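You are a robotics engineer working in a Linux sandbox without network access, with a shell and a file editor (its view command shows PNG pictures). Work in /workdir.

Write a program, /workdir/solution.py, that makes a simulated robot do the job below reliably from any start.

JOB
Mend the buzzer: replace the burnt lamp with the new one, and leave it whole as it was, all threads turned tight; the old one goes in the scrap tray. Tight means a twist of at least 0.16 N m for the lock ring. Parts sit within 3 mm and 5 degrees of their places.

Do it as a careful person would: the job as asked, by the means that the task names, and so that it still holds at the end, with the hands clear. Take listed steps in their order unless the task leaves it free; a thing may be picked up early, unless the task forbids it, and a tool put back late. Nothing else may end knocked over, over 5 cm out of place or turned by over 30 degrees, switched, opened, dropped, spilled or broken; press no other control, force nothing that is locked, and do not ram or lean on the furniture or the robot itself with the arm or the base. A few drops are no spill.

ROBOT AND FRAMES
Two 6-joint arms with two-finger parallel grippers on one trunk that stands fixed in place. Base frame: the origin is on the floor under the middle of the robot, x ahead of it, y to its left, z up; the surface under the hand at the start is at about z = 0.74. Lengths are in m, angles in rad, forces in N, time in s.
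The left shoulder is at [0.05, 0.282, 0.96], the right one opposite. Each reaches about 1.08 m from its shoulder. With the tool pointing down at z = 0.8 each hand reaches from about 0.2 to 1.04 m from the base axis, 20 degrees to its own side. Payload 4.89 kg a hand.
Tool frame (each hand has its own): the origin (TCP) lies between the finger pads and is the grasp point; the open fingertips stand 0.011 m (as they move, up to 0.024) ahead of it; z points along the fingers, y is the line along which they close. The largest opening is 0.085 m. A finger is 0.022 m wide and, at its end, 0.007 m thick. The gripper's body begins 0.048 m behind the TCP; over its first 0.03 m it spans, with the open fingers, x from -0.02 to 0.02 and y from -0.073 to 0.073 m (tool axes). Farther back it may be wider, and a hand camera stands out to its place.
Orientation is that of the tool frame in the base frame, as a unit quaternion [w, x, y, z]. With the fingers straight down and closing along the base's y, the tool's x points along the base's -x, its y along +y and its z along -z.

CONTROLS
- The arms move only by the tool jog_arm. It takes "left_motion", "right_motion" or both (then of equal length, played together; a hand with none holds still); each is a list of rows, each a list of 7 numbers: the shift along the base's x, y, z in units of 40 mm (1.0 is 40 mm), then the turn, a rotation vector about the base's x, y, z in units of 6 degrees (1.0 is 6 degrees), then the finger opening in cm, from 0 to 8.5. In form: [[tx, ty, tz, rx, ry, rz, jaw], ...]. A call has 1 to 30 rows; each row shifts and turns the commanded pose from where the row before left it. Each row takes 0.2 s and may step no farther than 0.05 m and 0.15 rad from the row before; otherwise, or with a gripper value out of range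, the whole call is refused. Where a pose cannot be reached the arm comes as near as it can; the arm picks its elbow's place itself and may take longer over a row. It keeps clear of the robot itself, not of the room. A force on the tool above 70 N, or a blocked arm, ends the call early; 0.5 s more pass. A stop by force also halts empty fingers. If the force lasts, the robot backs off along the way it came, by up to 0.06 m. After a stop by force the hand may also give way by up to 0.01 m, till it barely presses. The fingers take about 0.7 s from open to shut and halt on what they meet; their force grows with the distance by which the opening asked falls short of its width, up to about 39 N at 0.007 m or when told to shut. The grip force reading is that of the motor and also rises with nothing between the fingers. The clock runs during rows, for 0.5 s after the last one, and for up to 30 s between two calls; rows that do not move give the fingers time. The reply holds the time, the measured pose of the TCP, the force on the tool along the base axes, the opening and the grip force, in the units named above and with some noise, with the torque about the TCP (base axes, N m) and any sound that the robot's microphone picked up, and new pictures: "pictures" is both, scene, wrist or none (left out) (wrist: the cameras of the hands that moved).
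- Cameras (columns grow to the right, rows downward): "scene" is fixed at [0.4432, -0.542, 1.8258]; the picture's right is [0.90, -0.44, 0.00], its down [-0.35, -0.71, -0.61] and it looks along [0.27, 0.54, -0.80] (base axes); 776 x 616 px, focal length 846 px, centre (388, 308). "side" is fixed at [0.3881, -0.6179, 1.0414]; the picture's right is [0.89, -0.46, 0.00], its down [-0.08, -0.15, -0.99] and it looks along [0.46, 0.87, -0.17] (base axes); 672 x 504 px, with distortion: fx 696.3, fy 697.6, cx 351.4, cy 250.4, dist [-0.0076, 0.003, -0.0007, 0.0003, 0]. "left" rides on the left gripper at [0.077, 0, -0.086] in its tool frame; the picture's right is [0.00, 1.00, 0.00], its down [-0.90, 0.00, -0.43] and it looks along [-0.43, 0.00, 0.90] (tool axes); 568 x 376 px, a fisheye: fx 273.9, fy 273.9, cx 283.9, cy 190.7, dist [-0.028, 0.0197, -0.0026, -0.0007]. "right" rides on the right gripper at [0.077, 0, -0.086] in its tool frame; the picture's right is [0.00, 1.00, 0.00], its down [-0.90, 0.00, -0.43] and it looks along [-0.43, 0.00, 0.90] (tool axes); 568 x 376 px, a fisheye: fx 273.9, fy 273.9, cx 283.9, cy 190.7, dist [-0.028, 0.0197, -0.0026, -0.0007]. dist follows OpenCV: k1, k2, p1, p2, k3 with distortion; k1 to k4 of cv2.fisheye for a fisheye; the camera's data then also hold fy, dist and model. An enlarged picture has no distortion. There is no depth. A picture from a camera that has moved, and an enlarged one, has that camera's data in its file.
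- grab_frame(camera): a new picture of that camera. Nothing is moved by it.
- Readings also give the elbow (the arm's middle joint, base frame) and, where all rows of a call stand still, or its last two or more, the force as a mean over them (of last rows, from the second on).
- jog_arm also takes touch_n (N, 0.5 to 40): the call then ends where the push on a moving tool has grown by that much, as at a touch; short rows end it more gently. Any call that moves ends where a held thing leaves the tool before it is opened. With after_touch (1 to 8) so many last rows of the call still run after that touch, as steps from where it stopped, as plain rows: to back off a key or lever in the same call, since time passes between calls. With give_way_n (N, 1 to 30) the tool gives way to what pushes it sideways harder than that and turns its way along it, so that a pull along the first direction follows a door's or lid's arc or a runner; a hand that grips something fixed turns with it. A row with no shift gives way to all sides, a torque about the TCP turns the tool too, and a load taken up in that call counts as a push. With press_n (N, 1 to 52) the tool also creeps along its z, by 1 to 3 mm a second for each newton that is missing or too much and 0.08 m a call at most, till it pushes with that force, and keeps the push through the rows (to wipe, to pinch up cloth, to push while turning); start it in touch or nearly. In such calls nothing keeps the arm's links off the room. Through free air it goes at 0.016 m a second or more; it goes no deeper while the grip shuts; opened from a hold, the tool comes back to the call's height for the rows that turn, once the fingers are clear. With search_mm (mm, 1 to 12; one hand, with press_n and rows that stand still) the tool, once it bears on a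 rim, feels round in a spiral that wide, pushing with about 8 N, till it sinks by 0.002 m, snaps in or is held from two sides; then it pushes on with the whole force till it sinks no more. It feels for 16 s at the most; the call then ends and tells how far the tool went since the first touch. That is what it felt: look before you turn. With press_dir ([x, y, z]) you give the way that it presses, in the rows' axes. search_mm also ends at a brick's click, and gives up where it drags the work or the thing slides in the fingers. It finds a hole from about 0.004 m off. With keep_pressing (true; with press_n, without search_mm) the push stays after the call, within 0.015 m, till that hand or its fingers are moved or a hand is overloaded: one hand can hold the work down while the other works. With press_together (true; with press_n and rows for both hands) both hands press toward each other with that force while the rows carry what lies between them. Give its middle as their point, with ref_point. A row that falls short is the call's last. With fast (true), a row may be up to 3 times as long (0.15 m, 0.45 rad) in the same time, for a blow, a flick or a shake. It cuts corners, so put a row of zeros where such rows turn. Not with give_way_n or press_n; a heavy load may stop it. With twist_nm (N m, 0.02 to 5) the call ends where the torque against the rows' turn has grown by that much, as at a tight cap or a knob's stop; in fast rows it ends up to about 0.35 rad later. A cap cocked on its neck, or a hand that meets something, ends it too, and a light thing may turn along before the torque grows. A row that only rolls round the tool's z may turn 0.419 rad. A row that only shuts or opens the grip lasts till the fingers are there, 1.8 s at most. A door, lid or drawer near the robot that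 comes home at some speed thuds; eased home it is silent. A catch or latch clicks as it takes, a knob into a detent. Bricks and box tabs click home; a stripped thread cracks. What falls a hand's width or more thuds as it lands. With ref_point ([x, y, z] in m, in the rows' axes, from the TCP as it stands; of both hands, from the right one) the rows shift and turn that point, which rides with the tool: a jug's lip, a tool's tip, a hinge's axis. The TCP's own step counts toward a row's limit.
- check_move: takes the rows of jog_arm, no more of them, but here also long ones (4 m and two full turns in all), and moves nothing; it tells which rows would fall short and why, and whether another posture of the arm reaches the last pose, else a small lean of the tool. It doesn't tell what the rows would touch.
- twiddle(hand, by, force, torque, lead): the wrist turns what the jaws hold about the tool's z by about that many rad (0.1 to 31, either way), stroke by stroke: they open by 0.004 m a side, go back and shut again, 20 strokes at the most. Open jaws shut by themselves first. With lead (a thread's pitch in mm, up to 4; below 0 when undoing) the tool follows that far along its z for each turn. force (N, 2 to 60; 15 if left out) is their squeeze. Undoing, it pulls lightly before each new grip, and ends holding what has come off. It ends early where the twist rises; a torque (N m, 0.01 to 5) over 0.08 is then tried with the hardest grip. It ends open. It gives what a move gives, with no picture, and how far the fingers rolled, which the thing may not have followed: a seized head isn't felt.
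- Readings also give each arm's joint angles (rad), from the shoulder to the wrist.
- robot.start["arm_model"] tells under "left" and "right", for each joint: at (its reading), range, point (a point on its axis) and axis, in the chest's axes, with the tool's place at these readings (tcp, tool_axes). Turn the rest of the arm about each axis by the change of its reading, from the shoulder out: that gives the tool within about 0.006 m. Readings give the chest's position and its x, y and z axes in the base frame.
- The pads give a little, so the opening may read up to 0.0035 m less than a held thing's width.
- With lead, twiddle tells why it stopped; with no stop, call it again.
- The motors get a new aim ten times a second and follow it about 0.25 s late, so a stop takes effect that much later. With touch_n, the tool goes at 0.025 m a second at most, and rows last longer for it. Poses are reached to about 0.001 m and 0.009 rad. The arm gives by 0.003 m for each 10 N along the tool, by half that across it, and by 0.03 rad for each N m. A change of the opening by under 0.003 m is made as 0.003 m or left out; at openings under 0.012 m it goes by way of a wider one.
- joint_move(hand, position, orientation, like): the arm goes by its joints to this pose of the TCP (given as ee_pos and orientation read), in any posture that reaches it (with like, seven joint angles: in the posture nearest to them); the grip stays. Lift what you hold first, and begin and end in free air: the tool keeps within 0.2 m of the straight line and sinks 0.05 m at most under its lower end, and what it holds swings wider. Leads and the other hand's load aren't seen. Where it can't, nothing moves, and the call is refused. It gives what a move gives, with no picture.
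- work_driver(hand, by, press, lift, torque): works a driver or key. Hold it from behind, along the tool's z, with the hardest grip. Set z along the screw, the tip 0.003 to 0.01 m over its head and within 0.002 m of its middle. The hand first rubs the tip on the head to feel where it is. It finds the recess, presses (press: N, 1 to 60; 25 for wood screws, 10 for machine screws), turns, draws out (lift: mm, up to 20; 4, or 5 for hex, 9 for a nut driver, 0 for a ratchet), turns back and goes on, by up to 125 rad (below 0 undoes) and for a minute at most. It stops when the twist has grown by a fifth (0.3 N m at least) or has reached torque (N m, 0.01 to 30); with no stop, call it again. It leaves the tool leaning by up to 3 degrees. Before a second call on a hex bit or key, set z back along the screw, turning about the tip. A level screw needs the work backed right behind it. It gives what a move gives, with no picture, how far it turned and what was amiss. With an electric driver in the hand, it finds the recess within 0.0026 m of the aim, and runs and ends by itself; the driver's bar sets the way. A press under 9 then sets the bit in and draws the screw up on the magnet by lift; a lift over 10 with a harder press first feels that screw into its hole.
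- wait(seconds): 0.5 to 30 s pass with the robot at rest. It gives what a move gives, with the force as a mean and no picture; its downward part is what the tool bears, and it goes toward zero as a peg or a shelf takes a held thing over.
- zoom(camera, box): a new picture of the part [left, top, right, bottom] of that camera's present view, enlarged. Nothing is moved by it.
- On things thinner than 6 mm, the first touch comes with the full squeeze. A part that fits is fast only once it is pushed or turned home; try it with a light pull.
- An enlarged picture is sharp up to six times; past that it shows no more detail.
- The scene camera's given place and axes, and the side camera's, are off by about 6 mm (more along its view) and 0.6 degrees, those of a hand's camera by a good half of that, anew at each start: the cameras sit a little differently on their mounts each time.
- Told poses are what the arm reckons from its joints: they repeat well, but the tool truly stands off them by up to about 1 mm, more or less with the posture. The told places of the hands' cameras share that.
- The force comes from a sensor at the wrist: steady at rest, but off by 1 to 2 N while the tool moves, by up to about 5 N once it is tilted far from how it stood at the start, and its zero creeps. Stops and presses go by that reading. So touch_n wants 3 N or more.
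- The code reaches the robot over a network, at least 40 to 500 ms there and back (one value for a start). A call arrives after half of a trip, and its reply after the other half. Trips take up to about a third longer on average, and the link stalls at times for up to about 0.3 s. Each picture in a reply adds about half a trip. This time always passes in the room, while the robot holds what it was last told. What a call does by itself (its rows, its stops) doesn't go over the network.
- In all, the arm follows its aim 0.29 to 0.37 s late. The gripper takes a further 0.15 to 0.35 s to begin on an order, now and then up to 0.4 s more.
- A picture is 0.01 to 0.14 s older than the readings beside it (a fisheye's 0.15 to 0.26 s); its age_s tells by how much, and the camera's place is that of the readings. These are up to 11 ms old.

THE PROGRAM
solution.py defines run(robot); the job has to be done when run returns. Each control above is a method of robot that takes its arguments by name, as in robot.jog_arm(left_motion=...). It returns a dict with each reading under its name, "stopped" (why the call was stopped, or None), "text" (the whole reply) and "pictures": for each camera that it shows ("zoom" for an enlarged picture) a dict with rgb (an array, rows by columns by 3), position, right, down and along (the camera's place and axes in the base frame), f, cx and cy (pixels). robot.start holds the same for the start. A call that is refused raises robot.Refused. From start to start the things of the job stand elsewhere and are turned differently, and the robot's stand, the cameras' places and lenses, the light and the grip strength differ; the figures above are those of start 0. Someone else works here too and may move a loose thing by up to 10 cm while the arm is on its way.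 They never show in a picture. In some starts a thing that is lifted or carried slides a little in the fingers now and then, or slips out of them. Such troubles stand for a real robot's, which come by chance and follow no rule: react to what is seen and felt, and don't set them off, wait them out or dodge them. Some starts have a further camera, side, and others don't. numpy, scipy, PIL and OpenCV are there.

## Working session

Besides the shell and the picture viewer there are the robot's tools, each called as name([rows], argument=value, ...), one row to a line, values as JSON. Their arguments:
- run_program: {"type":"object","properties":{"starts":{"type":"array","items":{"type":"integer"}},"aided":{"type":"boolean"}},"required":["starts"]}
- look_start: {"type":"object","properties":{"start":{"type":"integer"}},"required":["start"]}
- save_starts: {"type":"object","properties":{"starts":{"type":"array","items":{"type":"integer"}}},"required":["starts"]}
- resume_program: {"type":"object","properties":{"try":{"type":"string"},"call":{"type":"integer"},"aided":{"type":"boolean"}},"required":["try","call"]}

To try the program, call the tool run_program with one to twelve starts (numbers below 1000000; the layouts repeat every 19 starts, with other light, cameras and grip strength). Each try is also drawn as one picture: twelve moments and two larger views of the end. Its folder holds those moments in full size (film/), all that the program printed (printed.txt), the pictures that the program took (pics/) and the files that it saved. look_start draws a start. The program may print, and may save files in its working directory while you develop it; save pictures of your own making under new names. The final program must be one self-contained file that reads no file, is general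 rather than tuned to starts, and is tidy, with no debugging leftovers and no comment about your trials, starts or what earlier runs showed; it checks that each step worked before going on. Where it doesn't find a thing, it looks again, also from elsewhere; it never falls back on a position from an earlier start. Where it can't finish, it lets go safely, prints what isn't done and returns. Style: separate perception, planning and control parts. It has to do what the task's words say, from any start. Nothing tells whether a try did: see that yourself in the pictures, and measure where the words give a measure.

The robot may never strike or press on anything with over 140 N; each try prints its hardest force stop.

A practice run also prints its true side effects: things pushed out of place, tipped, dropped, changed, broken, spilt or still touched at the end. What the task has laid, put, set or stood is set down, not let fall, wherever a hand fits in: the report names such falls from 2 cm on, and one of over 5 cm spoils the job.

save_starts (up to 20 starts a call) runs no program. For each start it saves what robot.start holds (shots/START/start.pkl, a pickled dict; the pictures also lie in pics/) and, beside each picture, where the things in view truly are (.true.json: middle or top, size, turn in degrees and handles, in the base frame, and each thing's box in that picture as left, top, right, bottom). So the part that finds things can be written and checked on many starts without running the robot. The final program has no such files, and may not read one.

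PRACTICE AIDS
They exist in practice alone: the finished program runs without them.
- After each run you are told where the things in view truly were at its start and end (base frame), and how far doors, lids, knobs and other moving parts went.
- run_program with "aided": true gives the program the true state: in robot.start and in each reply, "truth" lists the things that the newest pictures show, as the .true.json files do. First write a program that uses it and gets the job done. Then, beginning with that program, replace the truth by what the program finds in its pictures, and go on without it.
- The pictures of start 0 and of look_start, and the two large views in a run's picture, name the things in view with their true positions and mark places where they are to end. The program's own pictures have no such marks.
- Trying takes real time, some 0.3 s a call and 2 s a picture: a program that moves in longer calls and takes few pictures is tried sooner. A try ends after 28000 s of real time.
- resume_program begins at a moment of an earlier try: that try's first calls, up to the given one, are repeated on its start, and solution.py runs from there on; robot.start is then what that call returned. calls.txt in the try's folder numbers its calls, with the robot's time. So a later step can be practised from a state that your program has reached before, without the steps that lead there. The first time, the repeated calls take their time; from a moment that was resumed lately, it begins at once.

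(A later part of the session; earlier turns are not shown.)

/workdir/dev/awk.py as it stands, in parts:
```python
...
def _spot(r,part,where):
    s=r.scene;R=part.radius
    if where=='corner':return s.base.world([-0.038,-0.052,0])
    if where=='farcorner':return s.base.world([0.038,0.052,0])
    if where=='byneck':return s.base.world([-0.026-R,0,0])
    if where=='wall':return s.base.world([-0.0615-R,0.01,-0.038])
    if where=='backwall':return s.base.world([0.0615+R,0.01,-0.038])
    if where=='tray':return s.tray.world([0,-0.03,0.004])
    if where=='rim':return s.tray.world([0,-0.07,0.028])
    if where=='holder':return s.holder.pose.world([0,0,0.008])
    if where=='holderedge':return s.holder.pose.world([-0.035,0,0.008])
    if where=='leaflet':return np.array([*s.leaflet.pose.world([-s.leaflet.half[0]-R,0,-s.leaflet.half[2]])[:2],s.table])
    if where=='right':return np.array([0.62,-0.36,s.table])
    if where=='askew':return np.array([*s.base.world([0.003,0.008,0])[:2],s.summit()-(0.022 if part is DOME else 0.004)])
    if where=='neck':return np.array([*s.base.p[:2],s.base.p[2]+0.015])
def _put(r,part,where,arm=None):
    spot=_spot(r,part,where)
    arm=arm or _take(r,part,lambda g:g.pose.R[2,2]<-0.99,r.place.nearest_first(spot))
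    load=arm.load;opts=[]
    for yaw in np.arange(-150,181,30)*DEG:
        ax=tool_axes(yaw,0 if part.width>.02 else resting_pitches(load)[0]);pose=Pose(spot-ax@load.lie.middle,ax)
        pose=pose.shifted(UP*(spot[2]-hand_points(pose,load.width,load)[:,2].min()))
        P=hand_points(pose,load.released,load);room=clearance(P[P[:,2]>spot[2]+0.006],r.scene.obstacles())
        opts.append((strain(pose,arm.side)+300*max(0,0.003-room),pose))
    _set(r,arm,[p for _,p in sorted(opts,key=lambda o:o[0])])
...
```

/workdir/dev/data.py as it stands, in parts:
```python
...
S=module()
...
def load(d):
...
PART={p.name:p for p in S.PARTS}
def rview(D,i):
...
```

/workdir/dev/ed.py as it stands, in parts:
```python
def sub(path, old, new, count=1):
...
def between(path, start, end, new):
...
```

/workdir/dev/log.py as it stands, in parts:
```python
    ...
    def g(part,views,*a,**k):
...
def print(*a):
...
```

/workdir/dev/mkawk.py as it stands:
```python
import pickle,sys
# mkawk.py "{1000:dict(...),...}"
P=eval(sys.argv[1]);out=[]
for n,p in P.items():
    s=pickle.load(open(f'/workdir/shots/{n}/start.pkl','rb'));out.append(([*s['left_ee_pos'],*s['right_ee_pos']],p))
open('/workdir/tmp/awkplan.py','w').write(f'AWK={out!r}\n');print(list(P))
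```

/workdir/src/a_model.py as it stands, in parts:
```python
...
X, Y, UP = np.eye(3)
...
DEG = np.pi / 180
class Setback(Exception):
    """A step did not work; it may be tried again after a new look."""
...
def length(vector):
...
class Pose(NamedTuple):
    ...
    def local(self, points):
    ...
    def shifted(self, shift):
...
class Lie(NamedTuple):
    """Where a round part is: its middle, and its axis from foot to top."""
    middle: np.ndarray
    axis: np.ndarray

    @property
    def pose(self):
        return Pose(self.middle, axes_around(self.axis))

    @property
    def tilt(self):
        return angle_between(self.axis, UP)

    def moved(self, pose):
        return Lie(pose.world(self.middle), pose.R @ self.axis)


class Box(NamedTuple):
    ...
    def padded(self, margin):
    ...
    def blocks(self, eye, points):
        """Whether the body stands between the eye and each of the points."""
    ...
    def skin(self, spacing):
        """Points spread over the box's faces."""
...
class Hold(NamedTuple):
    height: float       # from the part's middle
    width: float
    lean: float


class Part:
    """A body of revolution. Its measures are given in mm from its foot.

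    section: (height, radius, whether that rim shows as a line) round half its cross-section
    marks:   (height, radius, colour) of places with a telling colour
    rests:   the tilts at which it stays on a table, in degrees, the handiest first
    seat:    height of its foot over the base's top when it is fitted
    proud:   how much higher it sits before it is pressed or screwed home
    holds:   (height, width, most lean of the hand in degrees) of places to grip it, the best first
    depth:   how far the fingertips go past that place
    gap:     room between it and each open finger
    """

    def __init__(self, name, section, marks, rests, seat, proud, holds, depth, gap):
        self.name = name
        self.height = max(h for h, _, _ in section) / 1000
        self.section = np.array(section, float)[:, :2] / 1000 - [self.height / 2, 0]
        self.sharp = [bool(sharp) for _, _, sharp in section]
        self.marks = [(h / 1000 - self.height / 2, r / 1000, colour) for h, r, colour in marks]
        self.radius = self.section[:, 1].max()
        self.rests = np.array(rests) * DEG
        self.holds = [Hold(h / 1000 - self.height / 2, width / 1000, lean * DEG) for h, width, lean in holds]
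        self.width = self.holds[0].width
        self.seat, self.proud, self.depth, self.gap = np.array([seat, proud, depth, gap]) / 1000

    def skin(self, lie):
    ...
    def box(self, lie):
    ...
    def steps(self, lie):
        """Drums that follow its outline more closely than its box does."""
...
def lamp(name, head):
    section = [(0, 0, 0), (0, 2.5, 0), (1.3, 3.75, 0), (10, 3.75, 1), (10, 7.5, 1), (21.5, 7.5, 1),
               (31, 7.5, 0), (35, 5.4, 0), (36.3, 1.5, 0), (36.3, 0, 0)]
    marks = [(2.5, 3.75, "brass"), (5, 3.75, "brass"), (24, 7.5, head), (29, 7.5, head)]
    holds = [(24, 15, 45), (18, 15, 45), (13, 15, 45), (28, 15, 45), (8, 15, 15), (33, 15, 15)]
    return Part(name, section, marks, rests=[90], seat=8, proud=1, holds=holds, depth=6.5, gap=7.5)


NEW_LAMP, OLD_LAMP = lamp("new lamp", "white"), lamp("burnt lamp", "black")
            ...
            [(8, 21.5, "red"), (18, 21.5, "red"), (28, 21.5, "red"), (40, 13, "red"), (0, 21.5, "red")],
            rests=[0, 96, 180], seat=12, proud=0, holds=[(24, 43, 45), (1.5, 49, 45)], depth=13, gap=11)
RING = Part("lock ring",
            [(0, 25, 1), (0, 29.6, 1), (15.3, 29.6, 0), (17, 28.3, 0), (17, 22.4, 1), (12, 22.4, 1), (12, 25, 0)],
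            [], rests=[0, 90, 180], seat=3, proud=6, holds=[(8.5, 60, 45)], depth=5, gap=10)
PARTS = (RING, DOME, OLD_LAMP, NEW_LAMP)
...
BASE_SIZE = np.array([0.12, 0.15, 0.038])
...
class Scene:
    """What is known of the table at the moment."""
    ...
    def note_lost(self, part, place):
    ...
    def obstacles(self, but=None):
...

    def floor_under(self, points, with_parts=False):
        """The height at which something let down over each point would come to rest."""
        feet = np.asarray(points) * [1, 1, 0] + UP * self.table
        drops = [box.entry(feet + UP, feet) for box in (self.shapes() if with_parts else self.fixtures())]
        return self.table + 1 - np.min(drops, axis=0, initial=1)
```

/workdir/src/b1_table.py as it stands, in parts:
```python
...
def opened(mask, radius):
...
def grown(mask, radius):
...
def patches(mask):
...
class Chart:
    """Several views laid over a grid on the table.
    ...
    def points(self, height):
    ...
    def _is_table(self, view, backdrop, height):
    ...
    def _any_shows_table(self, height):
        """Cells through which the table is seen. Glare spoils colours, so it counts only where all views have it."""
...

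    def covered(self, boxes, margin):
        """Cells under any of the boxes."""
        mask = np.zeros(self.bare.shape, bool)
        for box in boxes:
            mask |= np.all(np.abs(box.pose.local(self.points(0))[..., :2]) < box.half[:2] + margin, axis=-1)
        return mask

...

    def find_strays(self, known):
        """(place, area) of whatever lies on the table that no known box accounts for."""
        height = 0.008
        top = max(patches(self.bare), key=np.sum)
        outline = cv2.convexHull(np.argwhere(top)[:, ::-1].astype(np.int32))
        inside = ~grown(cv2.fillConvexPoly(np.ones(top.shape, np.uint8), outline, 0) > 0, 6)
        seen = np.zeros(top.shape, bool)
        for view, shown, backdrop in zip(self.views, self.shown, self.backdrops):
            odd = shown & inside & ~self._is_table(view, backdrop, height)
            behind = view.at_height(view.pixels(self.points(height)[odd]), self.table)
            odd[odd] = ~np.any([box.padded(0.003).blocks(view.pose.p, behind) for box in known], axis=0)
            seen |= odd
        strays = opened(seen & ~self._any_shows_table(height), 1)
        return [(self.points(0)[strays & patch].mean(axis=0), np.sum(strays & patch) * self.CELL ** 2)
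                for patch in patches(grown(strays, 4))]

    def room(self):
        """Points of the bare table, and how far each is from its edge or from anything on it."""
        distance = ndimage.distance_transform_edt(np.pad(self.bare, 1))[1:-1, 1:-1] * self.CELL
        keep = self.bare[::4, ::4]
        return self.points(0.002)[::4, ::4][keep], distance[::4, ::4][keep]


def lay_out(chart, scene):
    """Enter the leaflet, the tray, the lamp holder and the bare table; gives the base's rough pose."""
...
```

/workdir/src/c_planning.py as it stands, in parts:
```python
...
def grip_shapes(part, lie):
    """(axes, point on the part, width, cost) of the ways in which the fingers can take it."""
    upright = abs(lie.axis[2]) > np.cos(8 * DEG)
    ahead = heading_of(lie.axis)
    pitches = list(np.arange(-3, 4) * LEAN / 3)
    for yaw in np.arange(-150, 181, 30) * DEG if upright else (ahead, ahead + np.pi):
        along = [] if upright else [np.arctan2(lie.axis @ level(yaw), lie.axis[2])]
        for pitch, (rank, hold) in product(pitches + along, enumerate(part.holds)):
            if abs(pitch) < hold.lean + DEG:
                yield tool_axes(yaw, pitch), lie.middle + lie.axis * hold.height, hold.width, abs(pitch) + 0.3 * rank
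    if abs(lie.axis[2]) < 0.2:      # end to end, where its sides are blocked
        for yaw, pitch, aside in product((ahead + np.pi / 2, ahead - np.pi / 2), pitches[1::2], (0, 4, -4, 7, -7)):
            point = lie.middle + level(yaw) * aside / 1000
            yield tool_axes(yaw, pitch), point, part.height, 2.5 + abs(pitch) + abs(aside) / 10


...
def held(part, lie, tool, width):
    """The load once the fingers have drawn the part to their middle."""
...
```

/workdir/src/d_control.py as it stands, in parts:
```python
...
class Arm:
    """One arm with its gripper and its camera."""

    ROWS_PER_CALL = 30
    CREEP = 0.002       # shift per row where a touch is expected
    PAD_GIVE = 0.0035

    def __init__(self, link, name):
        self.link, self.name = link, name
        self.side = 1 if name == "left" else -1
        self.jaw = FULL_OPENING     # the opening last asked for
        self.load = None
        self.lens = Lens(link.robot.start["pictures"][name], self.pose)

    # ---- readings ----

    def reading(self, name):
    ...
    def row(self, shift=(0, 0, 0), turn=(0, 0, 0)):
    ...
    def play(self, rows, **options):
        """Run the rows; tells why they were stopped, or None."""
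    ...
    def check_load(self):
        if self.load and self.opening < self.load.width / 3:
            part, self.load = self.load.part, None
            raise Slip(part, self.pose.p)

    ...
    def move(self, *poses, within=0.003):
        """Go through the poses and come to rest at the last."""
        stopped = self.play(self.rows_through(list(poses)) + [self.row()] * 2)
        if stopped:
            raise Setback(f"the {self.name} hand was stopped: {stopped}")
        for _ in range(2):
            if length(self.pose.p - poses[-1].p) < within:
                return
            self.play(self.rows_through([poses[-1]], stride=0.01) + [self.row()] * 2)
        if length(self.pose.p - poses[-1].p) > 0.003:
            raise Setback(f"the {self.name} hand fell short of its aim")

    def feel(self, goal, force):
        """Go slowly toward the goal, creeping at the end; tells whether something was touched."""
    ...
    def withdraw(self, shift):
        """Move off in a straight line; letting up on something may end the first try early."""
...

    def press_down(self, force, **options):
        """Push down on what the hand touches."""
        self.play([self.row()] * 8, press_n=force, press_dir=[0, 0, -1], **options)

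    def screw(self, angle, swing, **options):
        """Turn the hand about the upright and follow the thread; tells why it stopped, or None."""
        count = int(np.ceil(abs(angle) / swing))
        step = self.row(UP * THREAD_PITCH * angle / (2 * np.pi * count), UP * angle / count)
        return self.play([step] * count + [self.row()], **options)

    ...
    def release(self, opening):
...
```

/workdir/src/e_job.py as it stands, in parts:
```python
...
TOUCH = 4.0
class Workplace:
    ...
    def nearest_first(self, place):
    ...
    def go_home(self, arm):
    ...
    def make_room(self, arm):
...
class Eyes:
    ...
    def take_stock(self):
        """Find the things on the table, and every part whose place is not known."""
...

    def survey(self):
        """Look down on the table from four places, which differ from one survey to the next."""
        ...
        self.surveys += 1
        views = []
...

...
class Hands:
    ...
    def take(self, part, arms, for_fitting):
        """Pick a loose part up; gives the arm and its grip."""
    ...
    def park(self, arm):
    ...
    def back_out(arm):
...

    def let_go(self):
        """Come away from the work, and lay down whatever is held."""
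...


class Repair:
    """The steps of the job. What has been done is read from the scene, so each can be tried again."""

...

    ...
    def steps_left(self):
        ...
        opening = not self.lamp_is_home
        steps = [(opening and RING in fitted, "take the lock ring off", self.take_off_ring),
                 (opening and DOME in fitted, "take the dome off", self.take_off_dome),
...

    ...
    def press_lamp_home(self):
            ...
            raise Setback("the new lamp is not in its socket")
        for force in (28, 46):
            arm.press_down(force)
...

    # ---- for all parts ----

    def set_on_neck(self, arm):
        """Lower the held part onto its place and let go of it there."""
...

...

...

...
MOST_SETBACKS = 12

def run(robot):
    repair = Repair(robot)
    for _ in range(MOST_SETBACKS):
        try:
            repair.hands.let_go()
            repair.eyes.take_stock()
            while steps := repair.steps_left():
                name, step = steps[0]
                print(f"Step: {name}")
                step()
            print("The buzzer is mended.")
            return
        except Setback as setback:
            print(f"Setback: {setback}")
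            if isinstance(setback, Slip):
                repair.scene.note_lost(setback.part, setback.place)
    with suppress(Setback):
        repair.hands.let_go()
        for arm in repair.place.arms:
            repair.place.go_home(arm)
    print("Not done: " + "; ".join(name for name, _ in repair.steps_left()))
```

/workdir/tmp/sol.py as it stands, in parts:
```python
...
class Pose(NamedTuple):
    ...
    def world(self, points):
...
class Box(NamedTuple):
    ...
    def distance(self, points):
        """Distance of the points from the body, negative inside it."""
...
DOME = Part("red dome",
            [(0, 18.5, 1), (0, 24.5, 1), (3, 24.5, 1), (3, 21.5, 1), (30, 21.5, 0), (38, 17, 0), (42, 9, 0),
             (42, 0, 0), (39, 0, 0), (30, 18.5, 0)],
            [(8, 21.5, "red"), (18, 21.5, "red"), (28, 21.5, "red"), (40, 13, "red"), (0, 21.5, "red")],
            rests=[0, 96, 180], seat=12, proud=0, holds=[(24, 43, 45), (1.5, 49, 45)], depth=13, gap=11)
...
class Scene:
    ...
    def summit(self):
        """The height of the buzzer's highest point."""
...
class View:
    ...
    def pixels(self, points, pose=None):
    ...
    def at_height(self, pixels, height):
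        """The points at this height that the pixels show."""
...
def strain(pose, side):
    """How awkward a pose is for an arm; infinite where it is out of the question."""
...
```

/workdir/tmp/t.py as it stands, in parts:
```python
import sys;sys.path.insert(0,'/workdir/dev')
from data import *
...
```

```bash
cd /workdir && cat > tmp/e.py <<'E'
import sys;sys.path.insert(0,'/workdir/dev')
from ed import *
sub('a_model.py','''    lean: float

''','''    lean: float
    cost: float

''')
sub('a_model.py','(height, width, most lean of the hand in degrees) of places','(height, width, most lean of the hand in degrees, cost) of places')
sub('a_model.py','Hold(h / 1000 - self.height / 2, width / 1000, lean * DEG) for h, width, lean in holds]','Hold(h / 1000 - self.height / 2, w / 1000, lean * DEG, cost) for h, w, lean, cost in holds]')
sub('a_model.py','[(24, 15, 45), (18, 15, 45), (13, 15, 45), (28, 15, 45), (8, 15, 15), (33, 15, 15)]','[(24, 15, 45, 0), (18, 15, 45, 0.3), (13, 15, 45, 0.6), (28, 15, 45, 1), (8, 15, 15, 1.2), (33, 15, 15, 1.5)]')
sub('a_model.py','[(24, 43, 45), (1.5, 49, 45)]','[(24, 43, 45, 0), (1.5, 49, 45, 2)]')
sub('a_model.py','[(8.5, 60, 45)]','[(8.5, 60, 45, 0)]')
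sub('c_planning.py','for pitch, (rank, hold) in product(pitches + along, enumerate(part.holds)):','for pitch, hold in product(pitches + along, part.holds):')
sub('c_planning.py','abs(pitch) + 0.3 * rank','abs(pitch) + hold.cost')
between('b1_table.py','    def find_strays(self, known):','    def room(self):','''    def _unexplained(self, height, within, known):
        """Cells that hide the table from every view at this height, and not because of a known box."""
        seen = np.zeros(within.shape, bool)
        for view, shown, backdrop in zip(self.views, self.shown, self.backdrops):
            odd = shown & within & ~self._is_table(view, backdrop, height)
            behind = view.at_height(view.pixels(self.points(height)[odd]), self.table)
            odd[odd] = ~np.any([box.padded(0.003).blocks(view.pose.p, behind) for box in known], axis=0)
            seen |= odd
        return opened(seen & ~self._any_shows_table(height), 1)

    def find_strays(self, known):
        """(place, area) of whatever lies on the table that no known box accounts for."""
        top = max(patches(self.bare), key=np.sum)
        outline = cv2.convexHull(np.argwhere(top)[:, ::-1].astype(np.int32))
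        beyond = cv2.fillConvexPoly(np.ones(top.shape, np.uint8), outline, 0) > 0
        strays = (self._unexplained(0.008, ~grown(beyond, 6), known)
                  | self._unexplained(1.8 * RING.radius, ~grown(beyond, 30), known))     # a ring on its edge
        return [(self.points(0)[strays & patch].mean(axis=0), np.sum(strays & patch) * self.CELL ** 2)
                for patch in patches(grown(strays, 4))]

''')
sub('d_control.py','''        if length(self.pose.p - poses[-1].p) > 0.003:''','''        if length(self.pose.p - poses[-1].p) > 0.006:''')
between('d_control.py','    def press_down(','    def screw(','''    def press_down(self, force, aside=(0, 0, 0), **options):
        """Push down on what the hand touches, shifting aside as the push grows."""
        rows = [self.row(np.divide(aside, 4))] * 4 + [self.row()] * 4
        self.play(rows, press_n=force, press_dir=[0, 0, -1], **options)

''')
sub('d_control.py','''    @property
    def twist(self):''','''    @property
    def slack_place(self):
        """Where the hand would stand if nothing pushed it sideways."""
        return self.pose.p - self.reading("force") * [1, 1, 0] * self.SIDE_GIVE

    @property
    def twist(self):''')
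sub('d_control.py','''    PAD_GIVE = 0.0035
''','''    PAD_GIVE = 0.0035
    SIDE_GIVE = 0.00015     # per newton
''')
sub('d_control.py','self.opening < self.load.width / 3:','abs(self.opening - self.load.width) > 0.009:')
between('e_job.py','        for force in (28, 46):','    # ---- for all parts','''        touched, upright = arm.pose, arm.slack_place
        for force in (14, 22, 30, 38, 46, 46):
            arm.press_down(force, aside=(upright - arm.slack_place) * [1, 1, 0])   # a slanting push would cock it
            if "snap" in self.place.link.heard:
                break
        else:
            arm.withdraw(UP * 0.006)
            arm.feel(touched.shifted(-UP * 0.005), TOUCH)
            if arm.pose.p[2] > touched.p[2] - NEW_LAMP.proud:
                raise Setback("the new lamp does not go home")
        arm.withdraw(UP * 0.04)
        self.lamp_is_home = True

''')
between('e_job.py','    def let_go(self):','class Repair:','''    def free(self, arm):
        """Open the fingers, first lowering whatever is between them until it rests, and come away."""
        if arm.load:
            self.scene.note_lost(arm.load.part, arm.pose.p)
            arm.load = None
        if arm.is_gripping:
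            arm.feel(arm.pose.shifted(UP * (self.scene.table - arm.pose.p[2])), TOUCH)
            arm.release(arm.opening + 0.012)
        if arm.pose.p[2] < self.scene.table + 0.12:
            self.back_out(arm)

    def let_go(self):
        """Come away from the work, and lay down whatever is held."""
        for arm in sorted(self.place.arms, key=lambda arm: not arm.is_gripping):
            if arm.load:
                arm.withdraw(UP * 0.005)
            else:
                self.free(arm)
        for arm in self.place.arms:
            if arm.load:
                try:
                    self.place.make_room(arm)
                    self.park(arm)
                finally:
                    self.free(arm)


''')
sub('d_control.py','''    @property
    def yaw(self):''','''    @property
    def is_gripping(self):
        return self.opening > max(self.jaw + 0.001, 0.003)

    @property
    def yaw(self):''')
sub('e_job.py','''    def survey(self):''','''    def doubt(self):
        """Forget all that may have been seen wrongly."""
        self.calibrated = False
        for part, lie in list(self.scene.lies.items()):
            self.scene.note_lost(part, lie.middle)

    def survey(self):''')
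sub('e_job.py','''        steps = [(opening and RING in fitted,''','''        steps = [(self.scene.fallen_on_base(), "clear the buzzer of a fallen part", self.clear_base),
                 (opening and RING in fitted,''')
sub('e_job.py','''    def set_on_neck(self, arm):''','''    def clear_base(self):
        part = self.scene.fallen_on_base()[0]
        arm, _ = self.hands.take(part, self.place.nearest_first(self.scene.lies[part].middle), for_fitting=False)
        self.hands.park(arm)

    def set_on_neck(self, arm):''')
sub('a_model.py','''    def floor_under(''','''    def fallen_on_base(self):
        """The loose parts that lie on the base or lean over it, the highest first."""
        fallen = [part for part, lie in self.lies.items()
                  if np.all(np.abs(self.base.local(part.skin(lie))[:, :2]) < BASE_SIZE[:2] / 2 - 0.003, axis=1).any()]
        return sorted(fallen, key=lambda part: -self.lies[part].middle[2])

    def floor_under(''')
between('e_job.py','def run(robot):',None,'''def run(robot):
    repair, setbacks = Repair(robot), []
    while len(setbacks) < MOST_SETBACKS:
        try:
            repair.hands.let_go()
            repair.eyes.take_stock()
            while steps := repair.steps_left():
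                name, step = steps[0]
                print(f"Step: {name}")
                step()
            print("The buzzer is mended.")
            return
        except Setback as setback:
            print(f"Setback: {setback}")
            if isinstance(setback, Slip):
                repair.scene.note_lost(setback.part, setback.place)
            elif str(setback) in setbacks:
                repair.eyes.doubt()
            setbacks.append(str(setback))
    with suppress(Setback):
        repair.hands.let_go()
    for arm in repair.place.arms:
        with suppress(Setback):
            repair.place.go_home(arm)
    print("Not done: " + "; ".join(name for name, _ in repair.steps_left()))
''')
E
python3 tmp/e.py; grep -h "set_jaw" runs/027_*/trace.txt | grep -v "grip/" | grep -o "w=[0-9.]* g=[0-9.]*" | awk -F'[= ]' '$2>0.07 && $2<0.078{print $2}' | sort | uniq -c | tr '\n' ' '; echo; grep -h "screw_ring_down/grip_ring/grip/set_jaw" runs/02[78]_*/trace.txt | grep -o "w=[0-9.]* g=[0-9]*" | sort | uniq -c | tr '\n' ' '
cat > dev/t_survey2.py <<'E'
import sys;sys.path.insert(0,'/workdir/dev')
from data import *
# strays of all surveys of the runs matching the glob
for d in sorted(glob.glob('/workdir/runs/'+sys.argv[1])):
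    if not os.path.exists(d+'/log.pkl'):continue
    D=load(d);idx=[i for i,e in enumerate(D['log']) if 'survey' in e['tag']]
    for j in range(4,min(len(idx),int(os.environ.get('N',99))),4):
        T={}
        for e in D['log'][:idx[j+3]+1]:T={**T,**e['T']}
        vs=[rview(D,k) for k in idx[j:j+4]]
        c=S.Chart(vs,0.74);sc=S.Scene();b=sc.base=S.lay_out(c,sc);st=c.find_strays(sc.obstacles())
        er=lambda p,n:None if p is None or n not in T else ((p.p-T[n]['centre'])[:2]*1000).round().astype(int).tolist()
        who=lambda p:[n[-4:] for n in PART if n in T and S.length((p-T[n]['centre'])[:2])<0.02]
        print(d[-9:],j//4,er(b,'buzzer base'),er(sc.tray,'scrap tray'),er(sc.holder and sc.holder.pose,'lamp holder'),' '.join(f"{who(p) or p[:2].round(2).tolist()}{int(a*1e6)}" for p,a in st))
E
echo; python3 dev/t_survey2.py '028_start100[017]'
```

```text
     28 0.0739      91 0.074      37 0.0741      16 0.0744      20 0.0745      12 0.0747      18 0.0748      13 0.0749 
      2 w=0.0575 g=16       1 w=0.0575 g=17      10 w=0.0575 g=18       4 w=0.0575 g=19       1 w=0.0575 g=20       4 w=0.0576 g=15       3 w=0.0576 g=16      18 w=0.0576 g=17      11 w=0.0576 g=18      14 w=0.0576 g=19       5 w=0.0576 g=20       1 w=0.0576 g=21       1 w=0.0577 g=16       3 w=0.0577 g=17       1 w=0.0577 g=18       5 w=0.0577 g=19       4 w=0.0577 g=20       4 w=0.058 g=18       1 w=0.058 g=19       2 w=0.058 g=20       5 w=0.0581 g=17       1 w=0.0587 g=18       2 w=0.0588 g=20       1 w=0.0589 g=18       1 w=0.0592 g=20       3 w=0.0595 g=16       9 w=0.0595 g=17      12 w=0.0595 g=18      21 w=0.0595 g=19       1 w=0.0595 g=20       4 w=0.0596 g=17       4 w=0.0596 g=18       7 w=0.0596 g=19       3 w=0.0596 g=20       1 w=0.0597 g=16      16 w=0.0597 g=17       7 w=0.0597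 g=18       6 w=0.0597 g=19       4 w=0.0597 g=20 
start1000 1 [0, 4] [-2, -1] [0, 4] ['lamp']393 [0.84, 0.56]4562 [1.02, 0.47]162 [1.04, 0.56]875 [1.08, -0.62]368 [1.06, 0.47]143
start1000 2 [-1, 6] [-3, -1] [-2, 5] ['ring']756 ['dome']2450 [0.98, 0.44]31 [1.08, 0.44]31
start1000 3 [-2, 2] [-2, -1] [0, 5] ['dome']2200 ['ring']812 [1.1, 0.47]856 [1.09, 0.54]68
start1000 4 [-1, 5] [-2, -1] [0, 5] ['ring']275 ['dome']1875 [0.83, 0.55]612 [0.91, 0.55]87 [1.0, 0.55]612 [1.08, 0.47]1150 [1.08, 0.54]100
start1000 5 [-2, 2] [-2, -2] [0, 4] ['ring']500 [0.86, 0.55]2543 [0.79, -0.01]31 [1.02, 0.47]200 [1.03, 0.55]431 [1.06, -0.62]112 [1.06, 0.47]131 [1.11, -0.62]93
start1001 1 [-1, 2] [-1, -1] [-1, 0] [0.74, -0.61]12568 [0.76, 0.61]13012 [0.76, 0.09]237 ['lamp']437
start1001 2 [-1, 2] [-1, -1] None [0.64, -0.61]11337 [0.64, 0.61]10725 ['ring']868 ['dome']2418 ['lamp']5462 [0.7, -0.1]218 [0.74, 0.1]206 [0.96, 0.54]68 [0.97, -0.53]225
start1001 3 [-1, 2] [-1, -1] [-1, 1] ['ring']718 [0.78, -0.6]15625 [0.83, 0.6]17243 [0.76, 0.09]462
start1001 4 [-1, 2] [-2, -1] [-1, 1] [0.36, -0.1]137 [0.36, 0.11]312 ['ring']1087 [0.73, -0.61]14275 [0.75, 0.6]13893 [0.76, 0.09]431
start1007 1 [-1, 0] [-2, -1] [-1, 1] [0.86, -0.6]19768 [0.76, 0.61]12031 ['lamp']418
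start1007 2 [-1, 0] [-3, -1] [-1, 1] [0.68, -0.61]7681 [0.7, 0.61]7437 ['ring']431 [0.97, -0.53]925 [0.96, 0.54]175
start1007 3 [-1, 0] [-1, -2] [-2, 1] [0.87, -0.6]22287 [0.8, 0.6]14387 ['ring']1131
start1007 4 [-1, 0] [-1, -2] [-2, 1] [0.74, -0.61]14581 [0.74, 0.61]13000 [1.03, -0.55]800
```

```bash
cd /workdir && cat > tmp/e.py <<'E'
import sys;sys.path.insert(0,'/workdir/dev')
from ed import *
sub('b1_table.py','''        beyond = cv2.fillConvexPoly(np.ones(top.shape, np.uint8), outline, 0) > 0
        strays = (self._unexplained(0.008, ~grown(beyond, 6), known)
                  | self._unexplained(1.8 * RING.radius, ~grown(beyond, 30), known))     # a ring on its edge
''','''        inward = self.depth_in(cv2.fillConvexPoly(np.zeros(top.shape, np.uint8), outline, 1))
        strays = (self._unexplained(0.008, inward > 0.015, known)
                  | self._unexplained(1.8 * RING.radius, inward > 0.08, known))     # a ring on its edge
''')
sub('b1_table.py','''        distance = ndimage.distance_transform_edt(np.pad(self.bare, 1))[1:-1, 1:-1] * self.CELL
        keep = self.bare[::4, ::4]
        return self.points(0.002)[::4, ::4][keep], distance[::4, ::4][keep]''','''        keep = self.bare[::4, ::4]
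        return self.points(0.002)[::4, ::4][keep], self.depth_in(self.bare)[::4, ::4][keep]''')
sub('b1_table.py','''    def covered(self, boxes, margin):''','''    def depth_in(self, mask):
        """How far inside the mask each cell lies."""
        return ndimage.distance_transform_edt(np.pad(mask, 1))[1:-1, 1:-1] * self.CELL

    def covered(self, boxes, margin):''')
sub('d_control.py','return self.opening > max(self.jaw + 0.001, 0.003)','return self.opening > 0.003 and float(self.reading("grasp_force")) > 8')
sub('/workdir/dev/awk.py',"opts.append((strain(pose,arm.side)+300*max(0,0.003-room),pose))","opts+=[(strain(pose,arm.side)+300*max(0,0.003-room),pose)]*(room>0)")
sub('/workdir/dev/awk.py',"lambda g:g.pose.R[2,2]<-0.99,","lambda g:g.pose.R[2,2]<-0.99 and g.width==part.width,")
sub('/workdir/dev/awk.py',"    if where=='askew'","    if where=='spigot':return s.base.world([0.002,0.0,0.018])\n    if where=='neckedge':return s.base.world([-0.012-R,0.0,0.018])\n    if where=='baseedge':return s.base.world([-0.064,0.03,0])\n    if where=='askew2':return np.array([*s.base.world([-0.018,0.01,0])[:2],s.summit()-(0.0 if part is DOME else 0.002)])\n    if where=='askew'")
E
python3 tmp/e.py; python3 dev/t_survey2.py '028_start100[17]'
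python3 dev/mkawk.py "{1009:dict(lamp=['spigot'],dome=['backwall'],ring=['tray']),1002:dict(dome=['askew2']),1012:dict(old=['corner','right'],ring=['askew2']),1013:dict(lamp=['neckedge'],dome=['holderedge']),1014:dict(lamp=['wall'],ring=['baseedge']),1015:dict(lamp=['backwall'],dome=['baseedge']),1016:dict(lamp=['baseedge'],dome=['rim']),1017:dict(old=['rim'],ring=[90,'corner']),1018:dict(lamp=['byneck'],dome=[96,'tray']),1019:dict(lamp=['holderedge'],ring=[90,180,'askew']),1020:dict(old=['byneck'],ring=[90,'wall']),1021:dict(lamp=['spigot'],dome=[96,'backwall'])}"; dev/build.sh dev/log.py tmp/awkplan.py dev/awk.py
```

```text
start1001 1 [-1, 2] [-1, -1] [-1, 0] [0.76, 0.09]237 ['lamp']437
start1001 2 [-1, 2] [-1, -1] None ['ring']868 ['dome']2418 ['lamp']5462 [0.7, -0.1]218 [0.74, 0.1]206 [0.97, -0.53]200
start1001 3 [-1, 2] [-1, -1] [-1, 1] ['ring']718 [0.76, 0.09]462
start1001 4 [-1, 2] [-2, -1] [-1, 1] ['ring']1087 [0.76, 0.09]431
start1007 1 [-1, 0] [-2, -1] [-1, 1] ['lamp']418 [1.04, -0.54]50
start1007 2 [-1, 0] [-3, -1] [-1, 1] ['ring']431 [0.97, -0.53]656 [0.96, 0.53]31
start1007 3 [-1, 0] [-1, -2] [-2, 1] ['ring']1131
start1007 4 [-1, 0] [-1, -2] [-2, 1] 
[1009, 1002, 1012, 1013, 1014, 1015, 1016, 1017, 1018, 1019, 1020, 1021]
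2268 solution.py
```

run_program(starts=[1009,1002,1012,1013,1014,1015,1016,1017,1018,1019,1020,1021], aided=true)

```text
start 1009: the program ran to its end; ended at 1338 s after 573 calls; force stops 1, the hardest at 70 N; side effects: none; picture: runs/029_start1009/film.png
truly, at the start (base frame, m): red dome middle [0.735, 0.0, 0.811], turned -90.0 degrees; new lamp middle [0.618, 0.058, 0.747], turned 51.0 degrees; lock ring middle [0.735, 0.0, 0.79], turned -90.0 degrees; buzz scrap top [0.744, 0.198, 0.744], turned -104.0 degrees; lamp holder middle [0.715, -0.2, 0.748], turned -90.0 degrees; scrap tray middle [0.744, 0.198, 0.754], turned -104.0 degrees; buzzer base middle [0.735, 0.0, 0.768], turned -90.0 degrees; leaflet middle [1.007, -0.028, 0.873], turned -75.0 degrees
truly, at the end (base frame, m): red dome middle [0.734, 0.0, 0.811], turned -90.0 degrees; new lamp middle [0.735, 0.0, 0.804], turned 98.0 degrees; lock ring middle [0.735, 0.0, 0.789], turned -130.0 degrees; burnt lamp middle [0.741, 0.197, 0.752], turned 90.0 degrees; buzz scrap top [0.744, 0.198, 0.744], turned -104.0 degrees; lamp holder middle [0.715, -0.2, 0.748], turned -90.0 degrees; scrap tray middle [0.744, 0.198, 0.754], turned -104.0 degrees
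[193] AWK new lamp ['spigot']
[207] AWK -> [0.737, 0.0, 0.803] 90
[298] AWK red dome ['backwall']
[314] AWK -> [0.821, 0.01, 0.761] 0
[361] AWK lock ring ['tray']
[371] Setback: AWK no place
[405] Setback: the lock ring is not where it was
[573] The buzzer is mended.
calls 573 pics 97 cpu 132 t 1337.7

start 1002: the program ran to its end; ended at 926 s after 409 calls; force stops 0; side effects: none; picture: runs/029_start1002/film.png
truly, at the start (base frame, m): red dome middle [0.735, 0.0, 0.811], turned -90.0 degrees; new lamp middle [0.853, -0.212, 0.747], turned -89.0 degrees; lock ring middle [0.735, 0.0, 0.79], turned -90.0 degrees; buzz scrap top [0.811, 0.243, 0.744], turned -103.0 degrees; lamp holder middle [0.715, -0.2, 0.748], turned -90.0 degrees; buzzer base middle [0.735, 0.0, 0.768], turned -90.0 degrees; scrap tray middle [0.811, 0.243, 0.754], turned -103.0 degrees
truly, at the end (base frame, m): red dome middle [0.734, -0.001, 0.811], turned -150.0 degrees; new lamp middle [0.735, -0.001, 0.804], turned -90.0 degrees; lock ring middle [0.735, -0.001, 0.789], turned 93.0 degrees; burnt lamp middle [0.811, 0.241, 0.752], turned 90.0 degrees; buzz scrap top [0.811, 0.243, 0.744], turned -103.0 degrees; lamp holder middle [0.715, -0.2, 0.748], turned -90.0 degrees; scrap tray middle [0.811, 0.243, 0.754], turned -103.0 degrees
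[214] AWK red dome ['askew2']
[230] AWK -> [0.631, 0.04, 0.761] 180
[409] The buzzer is mended.
calls 409 pics 60 cpu 30 t 926.0

start 1012: the program ran to its end; ended at 1039 s after 489 calls; force stops 0; side effects: none; picture: runs/029_start1012/film.png
truly, at the start (base frame, m): red dome middle [0.735, -0.05, 0.811], turned -90.0 degrees; new lamp middle [0.6, -0.086, 0.747], turned 76.0 degrees; lock ring middle [0.735, -0.05, 0.79], turned -90.0 degrees; buzz scrap top [0.635, 0.165, 0.744], turned -68.0 degrees; scrap tray middle [0.635, 0.165, 0.754], turned -68.0 degrees; lamp holder middle [0.715, -0.25, 0.748], turned -90.0 degrees; buzzer base middle [0.735, -0.05, 0.768], turned -90.0 degrees
truly, at the end (base frame, m): red dome middle [0.736, -0.05, 0.811], turned -91.0 degrees; new lamp middle [0.735, -0.05, 0.804], turned -100.0 degrees; lock ring middle [0.735, -0.05, 0.789], turned 155.0 degrees; burnt lamp middle [0.634, 0.162, 0.751], turned 90.0 degrees; buzz scrap top [0.635, 0.165, 0.744], turned -68.0 degrees; lamp holder middle [0.715, -0.25, 0.748], turned -90.0 degrees; scrap tray middle [0.635, 0.165, 0.754], turned -68.0 degrees; buzzer base middle [0.735, -0.05, 0.768], turned -90.0 degrees
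[221] AWK burnt lamp ['corner', 'right']
[235] AWK -> [0.696, -0.1, 0.785] 90
[275] AWK -> [0.62, -0.359, 0.747] 90
[346] AWK lock ring ['askew2']
[360] AWK -> [0.601, -0.005, 0.748] 0
[489] The buzzer is mended.
calls 489 pics 77 cpu 45 t 1038.5

start 1013: the program ran to its end; ended at 1576 s after 630 calls; force stops 0; side effects: none; picture: runs/029_start1013/film.png
truly, at the start (base frame, m): red dome middle [0.785, -0.05, 0.811], turned -90.0 degrees; new lamp middle [0.885, -0.184, 0.747], turned -127.0 degrees; lock ring middle [0.785, -0.05, 0.79], turned -90.0 degrees; buzz scrap top [0.87, 0.172, 0.744], turned -120.0 degrees; lamp holder middle [0.765, -0.25, 0.748], turned -90.0 degrees; scrap tray middle [0.87, 0.172, 0.754], turned -120.0 degrees; buzzer base middle [0.785, -0.05, 0.768], turned -90.0 degrees
truly, at the end (base frame, m): red dome middle [0.789, -0.053, 0.811], turned -105.0 degrees; new lamp middle [0.789, -0.053, 0.804], turned -152.0 degrees; lock ring middle [0.789, -0.053, 0.789], turned 92.0 degrees; burnt lamp middle [0.868, 0.172, 0.752], turned -30.0 degrees; buzz scrap top [0.87, 0.172, 0.744], turned -120.0 degrees; lamp holder middle [0.765, -0.25, 0.748], turned -90.0 degrees
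[183] AWK new lamp ['neckedge']
[200] AWK -> [0.75, -0.042, 0.79] 58
[294] Setback: the new lamp does not go down onto its place
[348] AWK red dome ['holderedge']
[362] AWK -> [0.721, -0.247, 0.77] 27
[448] Setback: the red dome is not where it was
[500] Setback: the lock ring slipped out of the fingers
[630] The buzzer is mended.
calls 630 pics 113 cpu 178 t 1575.9

start 1014: the program ran to its end; ended at 1054 s after 443 calls; force stops 0; side effects: none; picture: runs/029_start1014/film.png
truly, at the start (base frame, m): red dome middle [0.785, 0.05, 0.811], turned -90.0 degrees; new lamp middle [0.688, -0.057, 0.747], turned -11.0 degrees; lock ring middle [0.785, 0.05, 0.79], turned -90.0 degrees; buzz scrap top [0.783, 0.301, 0.744], turned -118.0 degrees; lamp holder middle [0.765, -0.15, 0.748], turned -90.0 degrees; scrap tray middle [0.783, 0.301, 0.754], turned -118.0 degrees; buzzer base middle [0.785, 0.05, 0.768], turned -90.0 degrees
truly, at the end (base frame, m): red dome middle [0.786, 0.051, 0.811], turned -90.0 degrees; new lamp middle [0.785, 0.05, 0.804], turned -81.0 degrees; lock ring middle [0.785, 0.05, 0.789], turned 32.0 degrees; burnt lamp middle [0.78, 0.299, 0.752], turned 59.0 degrees; buzz scrap top [0.783, 0.301, 0.744], turned -118.0 degrees; scrap tray middle [0.783, 0.301, 0.754], turned -118.0 degrees; lamp holder middle [0.765, -0.15, 0.748], turned -90.0 degrees
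[184] AWK new lamp ['wall']
[192] Setback: AWK no place
[284] AWK lock ring ['baseedge']
[299] AWK -> [0.7, 0.08, 0.77] 90
[443] The buzzer is mended.
calls 443 pics 67 cpu 34 t 1053.8

start 1015: the program ran to its end; ended at 2273 s after 908 calls; force stops 0; side effects: none; picture: runs/029_start1015/film.png
truly, at the start (base frame, m): red dome middle [0.785, 0.05, 0.811], turned -90.0 degrees; new lamp middle [0.579, -0.147, 0.747], turned 92.0 degrees; lock ring middle [0.785, 0.05, 0.79], turned -90.0 degrees; buzz scrap top [0.82, 0.274, 0.744], turned -62.0 degrees; lamp holder middle [0.765, -0.15, 0.748], turned -90.0 degrees; scrap tray middle [0.82, 0.274, 0.754], turned -62.0 degrees
truly, at the end (base frame, m): red dome middle [0.76, 0.228, 0.762], turned 63.0 degrees; new lamp middle [0.785, 0.05, 0.804], turned -98.0 degrees; lock ring middle [0.629, 0.05, 0.748], turned 135.0 degrees; burnt lamp middle [0.819, 0.271, 0.752], turned 120.0 degrees; buzz scrap top [0.82, 0.274, 0.744], turned -62.0 degrees; scrap tray middle [0.82, 0.274, 0.754], turned -62.0 degrees; lamp holder middle [0.765, -0.15, 0.748], turned -90.0 degrees
[187] AWK new lamp ['backwall']
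[195] Setback: AWK no place
[252] AWK red dome ['baseedge']
[268] AWK -> [0.76, 0.228, 0.762] 96
[293] Setback: no hand can get at the red dome
[316] Setback: no hand can get at the red dome
[465] Setback: no hand can get at the red dome
[608] Setback: no hand can get at the red dome
[761] Setback: no hand can get at the red dome
[906] Setback: no hand can get at the red dome
[908] Not done: put the burnt lamp in the tray; put the dome on; put the lock ring on; turn the lock ring tight; check the work and clear the hands
calls 908 pics 233 cpu 488 t 2272.6

start 1016: the program ran to its end; ended at 872 s after 445 calls; force stops 0; side effects: none; picture: runs/029_start1016/film.png
truly, at the start (base frame, m): red dome middle [0.785, -0.05, 0.811], turned -90.0 degrees; new lamp middle [0.617, -0.141, 0.747], turned -126.0 degrees; lock ring middle [0.785, -0.05, 0.79], turned -90.0 degrees; buzz scrap top [0.707, 0.191, 0.744], turned -60.0 degrees; scrap tray middle [0.707, 0.191, 0.754], turned -60.0 degrees; lamp holder middle [0.664, -0.161, 0.748], turned -87.0 degrees
truly, at the end (base frame, m): red dome middle [0.783, -0.051, 0.811], turned -5.0 degrees; new lamp middle [0.784, -0.051, 0.804], turned 44.0 degrees; lock ring middle [0.784, -0.051, 0.789], turned 94.0 degrees; burnt lamp middle [0.696, 0.178, 0.752], turned 120.0 degrees; buzz scrap top [0.707, 0.192, 0.744], turned -60.0 degrees; lamp holder middle [0.664, -0.161, 0.748], turned -87.0 degrees; scrap tray middle [0.707, 0.192, 0.754], turned -60.0 degrees
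[183] AWK new lamp ['baseedge']
[200] AWK -> [0.682, -0.04, 0.748] 90
[250] AWK red dome ['rim']
[266] AWK -> [0.804, 0.074, 0.763] 118
[445] The buzzer is mended.
calls 445 pics 68 cpu 44 t 872.0

start 1017: the program ran to its end; ended at 1327 s after 591 calls; force stops 0; side effects: none; picture: runs/029_start1017/film.png
truly, at the start (base frame, m): red dome middle [0.735, 0.05, 0.811], turned -90.0 degrees; new lamp middle [0.643, -0.11, 0.747], turned -101.0 degrees; lock ring middle [0.735, 0.05, 0.79], turned -90.0 degrees; buzz scrap top [0.649, 0.229, 0.744], turned -118.0 degrees; lamp holder middle [0.602, -0.048, 0.748], turned -81.0 degrees; scrap tray middle [0.649, 0.229, 0.754], turned -118.0 degrees; buzzer base middle [0.735, 0.05, 0.768], turned -90.0 degrees
truly, at the end (base frame, m): red dome middle [0.734, 0.05, 0.811], turned -91.0 degrees; new lamp middle [0.735, 0.05, 0.804], turned -98.0 degrees; lock ring middle [0.735, 0.05, 0.789], turned -168.0 degrees; burnt lamp middle [0.649, 0.228, 0.751], turned 180.0 degrees; buzz scrap top [0.649, 0.229, 0.744], turned -118.0 degrees; scrap tray middle [0.649, 0.229, 0.754], turned -118.0 degrees; lamp holder middle [0.602, -0.048, 0.748], turned -81.0 degrees; buzzer base middle [0.735, 0.05, 0.768], turned -91.0 degrees
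[222] AWK burnt lamp ['rim']
[238] AWK -> [0.621, 0.152, 0.748] 90
[312] AWK lock ring [90, 'corner']
[328] AWK -> [0.48, 0.029, 0.77] 90
[369] AWK -> [0.701, -0.011, 0.808] 90
[591] The buzzer is mended.
calls 591 pics 99 cpu 142 t 1326.8

start 1018: the program ran to its end; ended at 1250 s after 600 calls; force stops 0; side effects: none; picture: runs/029_start1018/film.png
truly, at the start (base frame, m): red dome middle [0.785, 0.05, 0.811], turned -90.0 degrees; new lamp middle [0.809, -0.262, 0.747], turned -91.0 degrees; lock ring middle [0.785, 0.05, 0.79], turned -90.0 degrees; buzz scrap top [0.786, 0.264, 0.744], turned -100.0 degrees; scrap tray middle [0.786, 0.264, 0.754], turned -100.0 degrees; lamp holder middle [0.765, -0.15, 0.748], turned -90.0 degrees; buzzer base middle [0.785, 0.05, 0.768], turned -90.0 degrees
truly, at the end (base frame, m): red dome middle [0.785, 0.05, 0.811], turned -48.0 degrees; new lamp middle [0.785, 0.05, 0.804], turned -102.0 degrees; lock ring middle [0.785, 0.05, 0.789], turned 91.0 degrees; burnt lamp middle [0.785, 0.261, 0.752], turned 89.0 degrees; buzz scrap top [0.786, 0.264, 0.744], turned -100.0 degrees; scrap tray middle [0.786, 0.264, 0.754], turned -100.0 degrees; lamp holder middle [0.765, -0.15, 0.748], turned -90.0 degrees
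[219] AWK new lamp ['byneck']
[230] Setback: AWK no place
[287] AWK red dome [96, 'tray']
[301] AWK -> [0.531, -0.113, 0.763] 96
[337] Setback: AWK no place
[467] Setback: the lock ring is not where it was
[600] The buzzer is mended.
calls 600 pics 110 cpu 119 t 1250.4

start 1019: the program ran to its end; ended at 1275 s after 609 calls; force stops 0; side effects: none; picture: runs/029_start1019/film.png
truly, at the start (base frame, m): red dome middle [0.785, -0.1, 0.811], turned -90.0 degrees; new lamp middle [0.648, -0.179, 0.747], turned -149.0 degrees; lock ring middle [0.785, -0.1, 0.79], turned -90.0 degrees; buzz scrap top [0.841, 0.065, 0.744], turned -93.0 degrees; lamp holder middle [0.765, -0.3, 0.748], turned -90.0 degrees; buzzer base middle [0.785, -0.1, 0.768], turned -90.0 degrees; scrap tray middle [0.841, 0.065, 0.754], turned -93.0 degrees
truly, at the end (base frame, m): red dome middle [0.785, -0.1, 0.811], turned -89.0 degrees; new lamp middle [0.785, -0.1, 0.804], turned -81.0 degrees; lock ring middle [0.785, -0.1, 0.79], turned -117.0 degrees; burnt lamp middle [0.839, 0.064, 0.752], turned 179.0 degrees; buzz scrap top [0.841, 0.065, 0.744], turned -93.0 degrees; lamp holder middle [0.765, -0.3, 0.748], turned -90.0 degrees; buzzer base middle [0.785, -0.1, 0.768], turned -90.0 degrees
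[181] AWK new lamp ['holderedge']
[199] AWK -> [0.713, -0.297, 0.748] 90
[284] AWK lock ring [90, 180, 'askew']
[299] AWK -> [0.531, -0.12, 0.769] 90
[338] AWK -> [0.521, -0.03, 0.748] 180
[376] AWK -> [0.787, -0.091, 0.823] 140
[609] The buzzer is mended.
calls 609 pics 106 cpu 147 t 1275.0

start 1020: the program ran to its end; ended at 997 s after 521 calls; force stops 0; side effects: none; picture: runs/029_start1020/film.png
truly, at the start (base frame, m): red dome middle [0.735, 0.0, 0.811], turned -90.0 degrees; new lamp middle [0.864, -0.057, 0.747], turned 100.0 degrees; lock ring middle [0.735, 0.0, 0.79], turned -90.0 degrees; buzz scrap top [0.757, 0.172, 0.744], turned -102.0 degrees; scrap tray middle [0.757, 0.172, 0.754], turned -102.0 degrees; lamp holder middle [0.715, -0.2, 0.748], turned -90.0 degrees; buzzer base middle [0.735, 0.0, 0.768], turned -90.0 degrees; leaflet middle [1.041, 0.098, 0.873], turned -92.0 degrees
truly, at the end (base frame, m): red dome middle [0.734, 0.0, 0.811], turned -99.0 degrees; new lamp middle [0.734, 0.0, 0.804], turned -91.0 degrees; lock ring middle [0.734, 0.0, 0.789], turned 32.0 degrees; burnt lamp middle [0.756, 0.172, 0.751], turned 90.0 degrees; buzz scrap top [0.757, 0.172, 0.744], turned -102.0 degrees; lamp holder middle [0.715, -0.2, 0.748], turned -90.0 degrees; scrap tray middle [0.757, 0.172, 0.754], turned -102.0 degrees
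[213] AWK burnt lamp ['byneck']
[220] Setback: AWK no place
[296] AWK lock ring [90, 'wall']
[310] AWK -> [0.5, -0.07, 0.769] 90
[353] AWK -> [0.644, 0.01, 0.77] 90
[390] Setback: the lock ring slipped out of the fingers
[521] The buzzer is mended.
calls 521 pics 84 cpu 53 t 996.9

start 1021: the program ran to its end; ended at 994 s after 518 calls; force stops 0; side effects: none; picture: runs/029_start1021/film.png
truly, at the start (base frame, m): red dome middle [0.735, 0.0, 0.811], turned -90.0 degrees; new lamp middle [0.853, -0.212, 0.747], turned -89.0 degrees; lock ring middle [0.735, 0.0, 0.79], turned -90.0 degrees; buzz scrap top [0.811, 0.243, 0.744], turned -103.0 degrees; lamp holder middle [0.715, -0.2, 0.748], turned -90.0 degrees; scrap tray middle [0.811, 0.243, 0.754], turned -103.0 degrees; buzzer base middle [0.735, 0.0, 0.768], turned -90.0 degrees
truly, at the end (base frame, m): red dome middle [0.734, 0.0, 0.811], turned -135.0 degrees; new lamp middle [0.734, 0.0, 0.804], turned -99.0 degrees; lock ring middle [0.734, 0.0, 0.789], turned 95.0 degrees; burnt lamp middle [0.809, 0.241, 0.752], turned 60.0 degrees; buzz scrap top [0.811, 0.243, 0.744], turned -103.0 degrees; lamp holder middle [0.715, -0.2, 0.748], turned -90.0 degrees; scrap tray middle [0.811, 0.243, 0.754], turned -103.0 degrees
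[191] AWK new lamp ['spigot']
[208] AWK -> [0.737, 0.0, 0.804] 90
[280] AWK red dome [96, 'backwall']
[297] AWK -> [0.53, 0.197, 0.763] 96
[338] AWK -> [0.822, -0.005, 0.762] 96
[518] The buzzer is mended.
calls 518 pics 78 cpu 42 t 993.5
```

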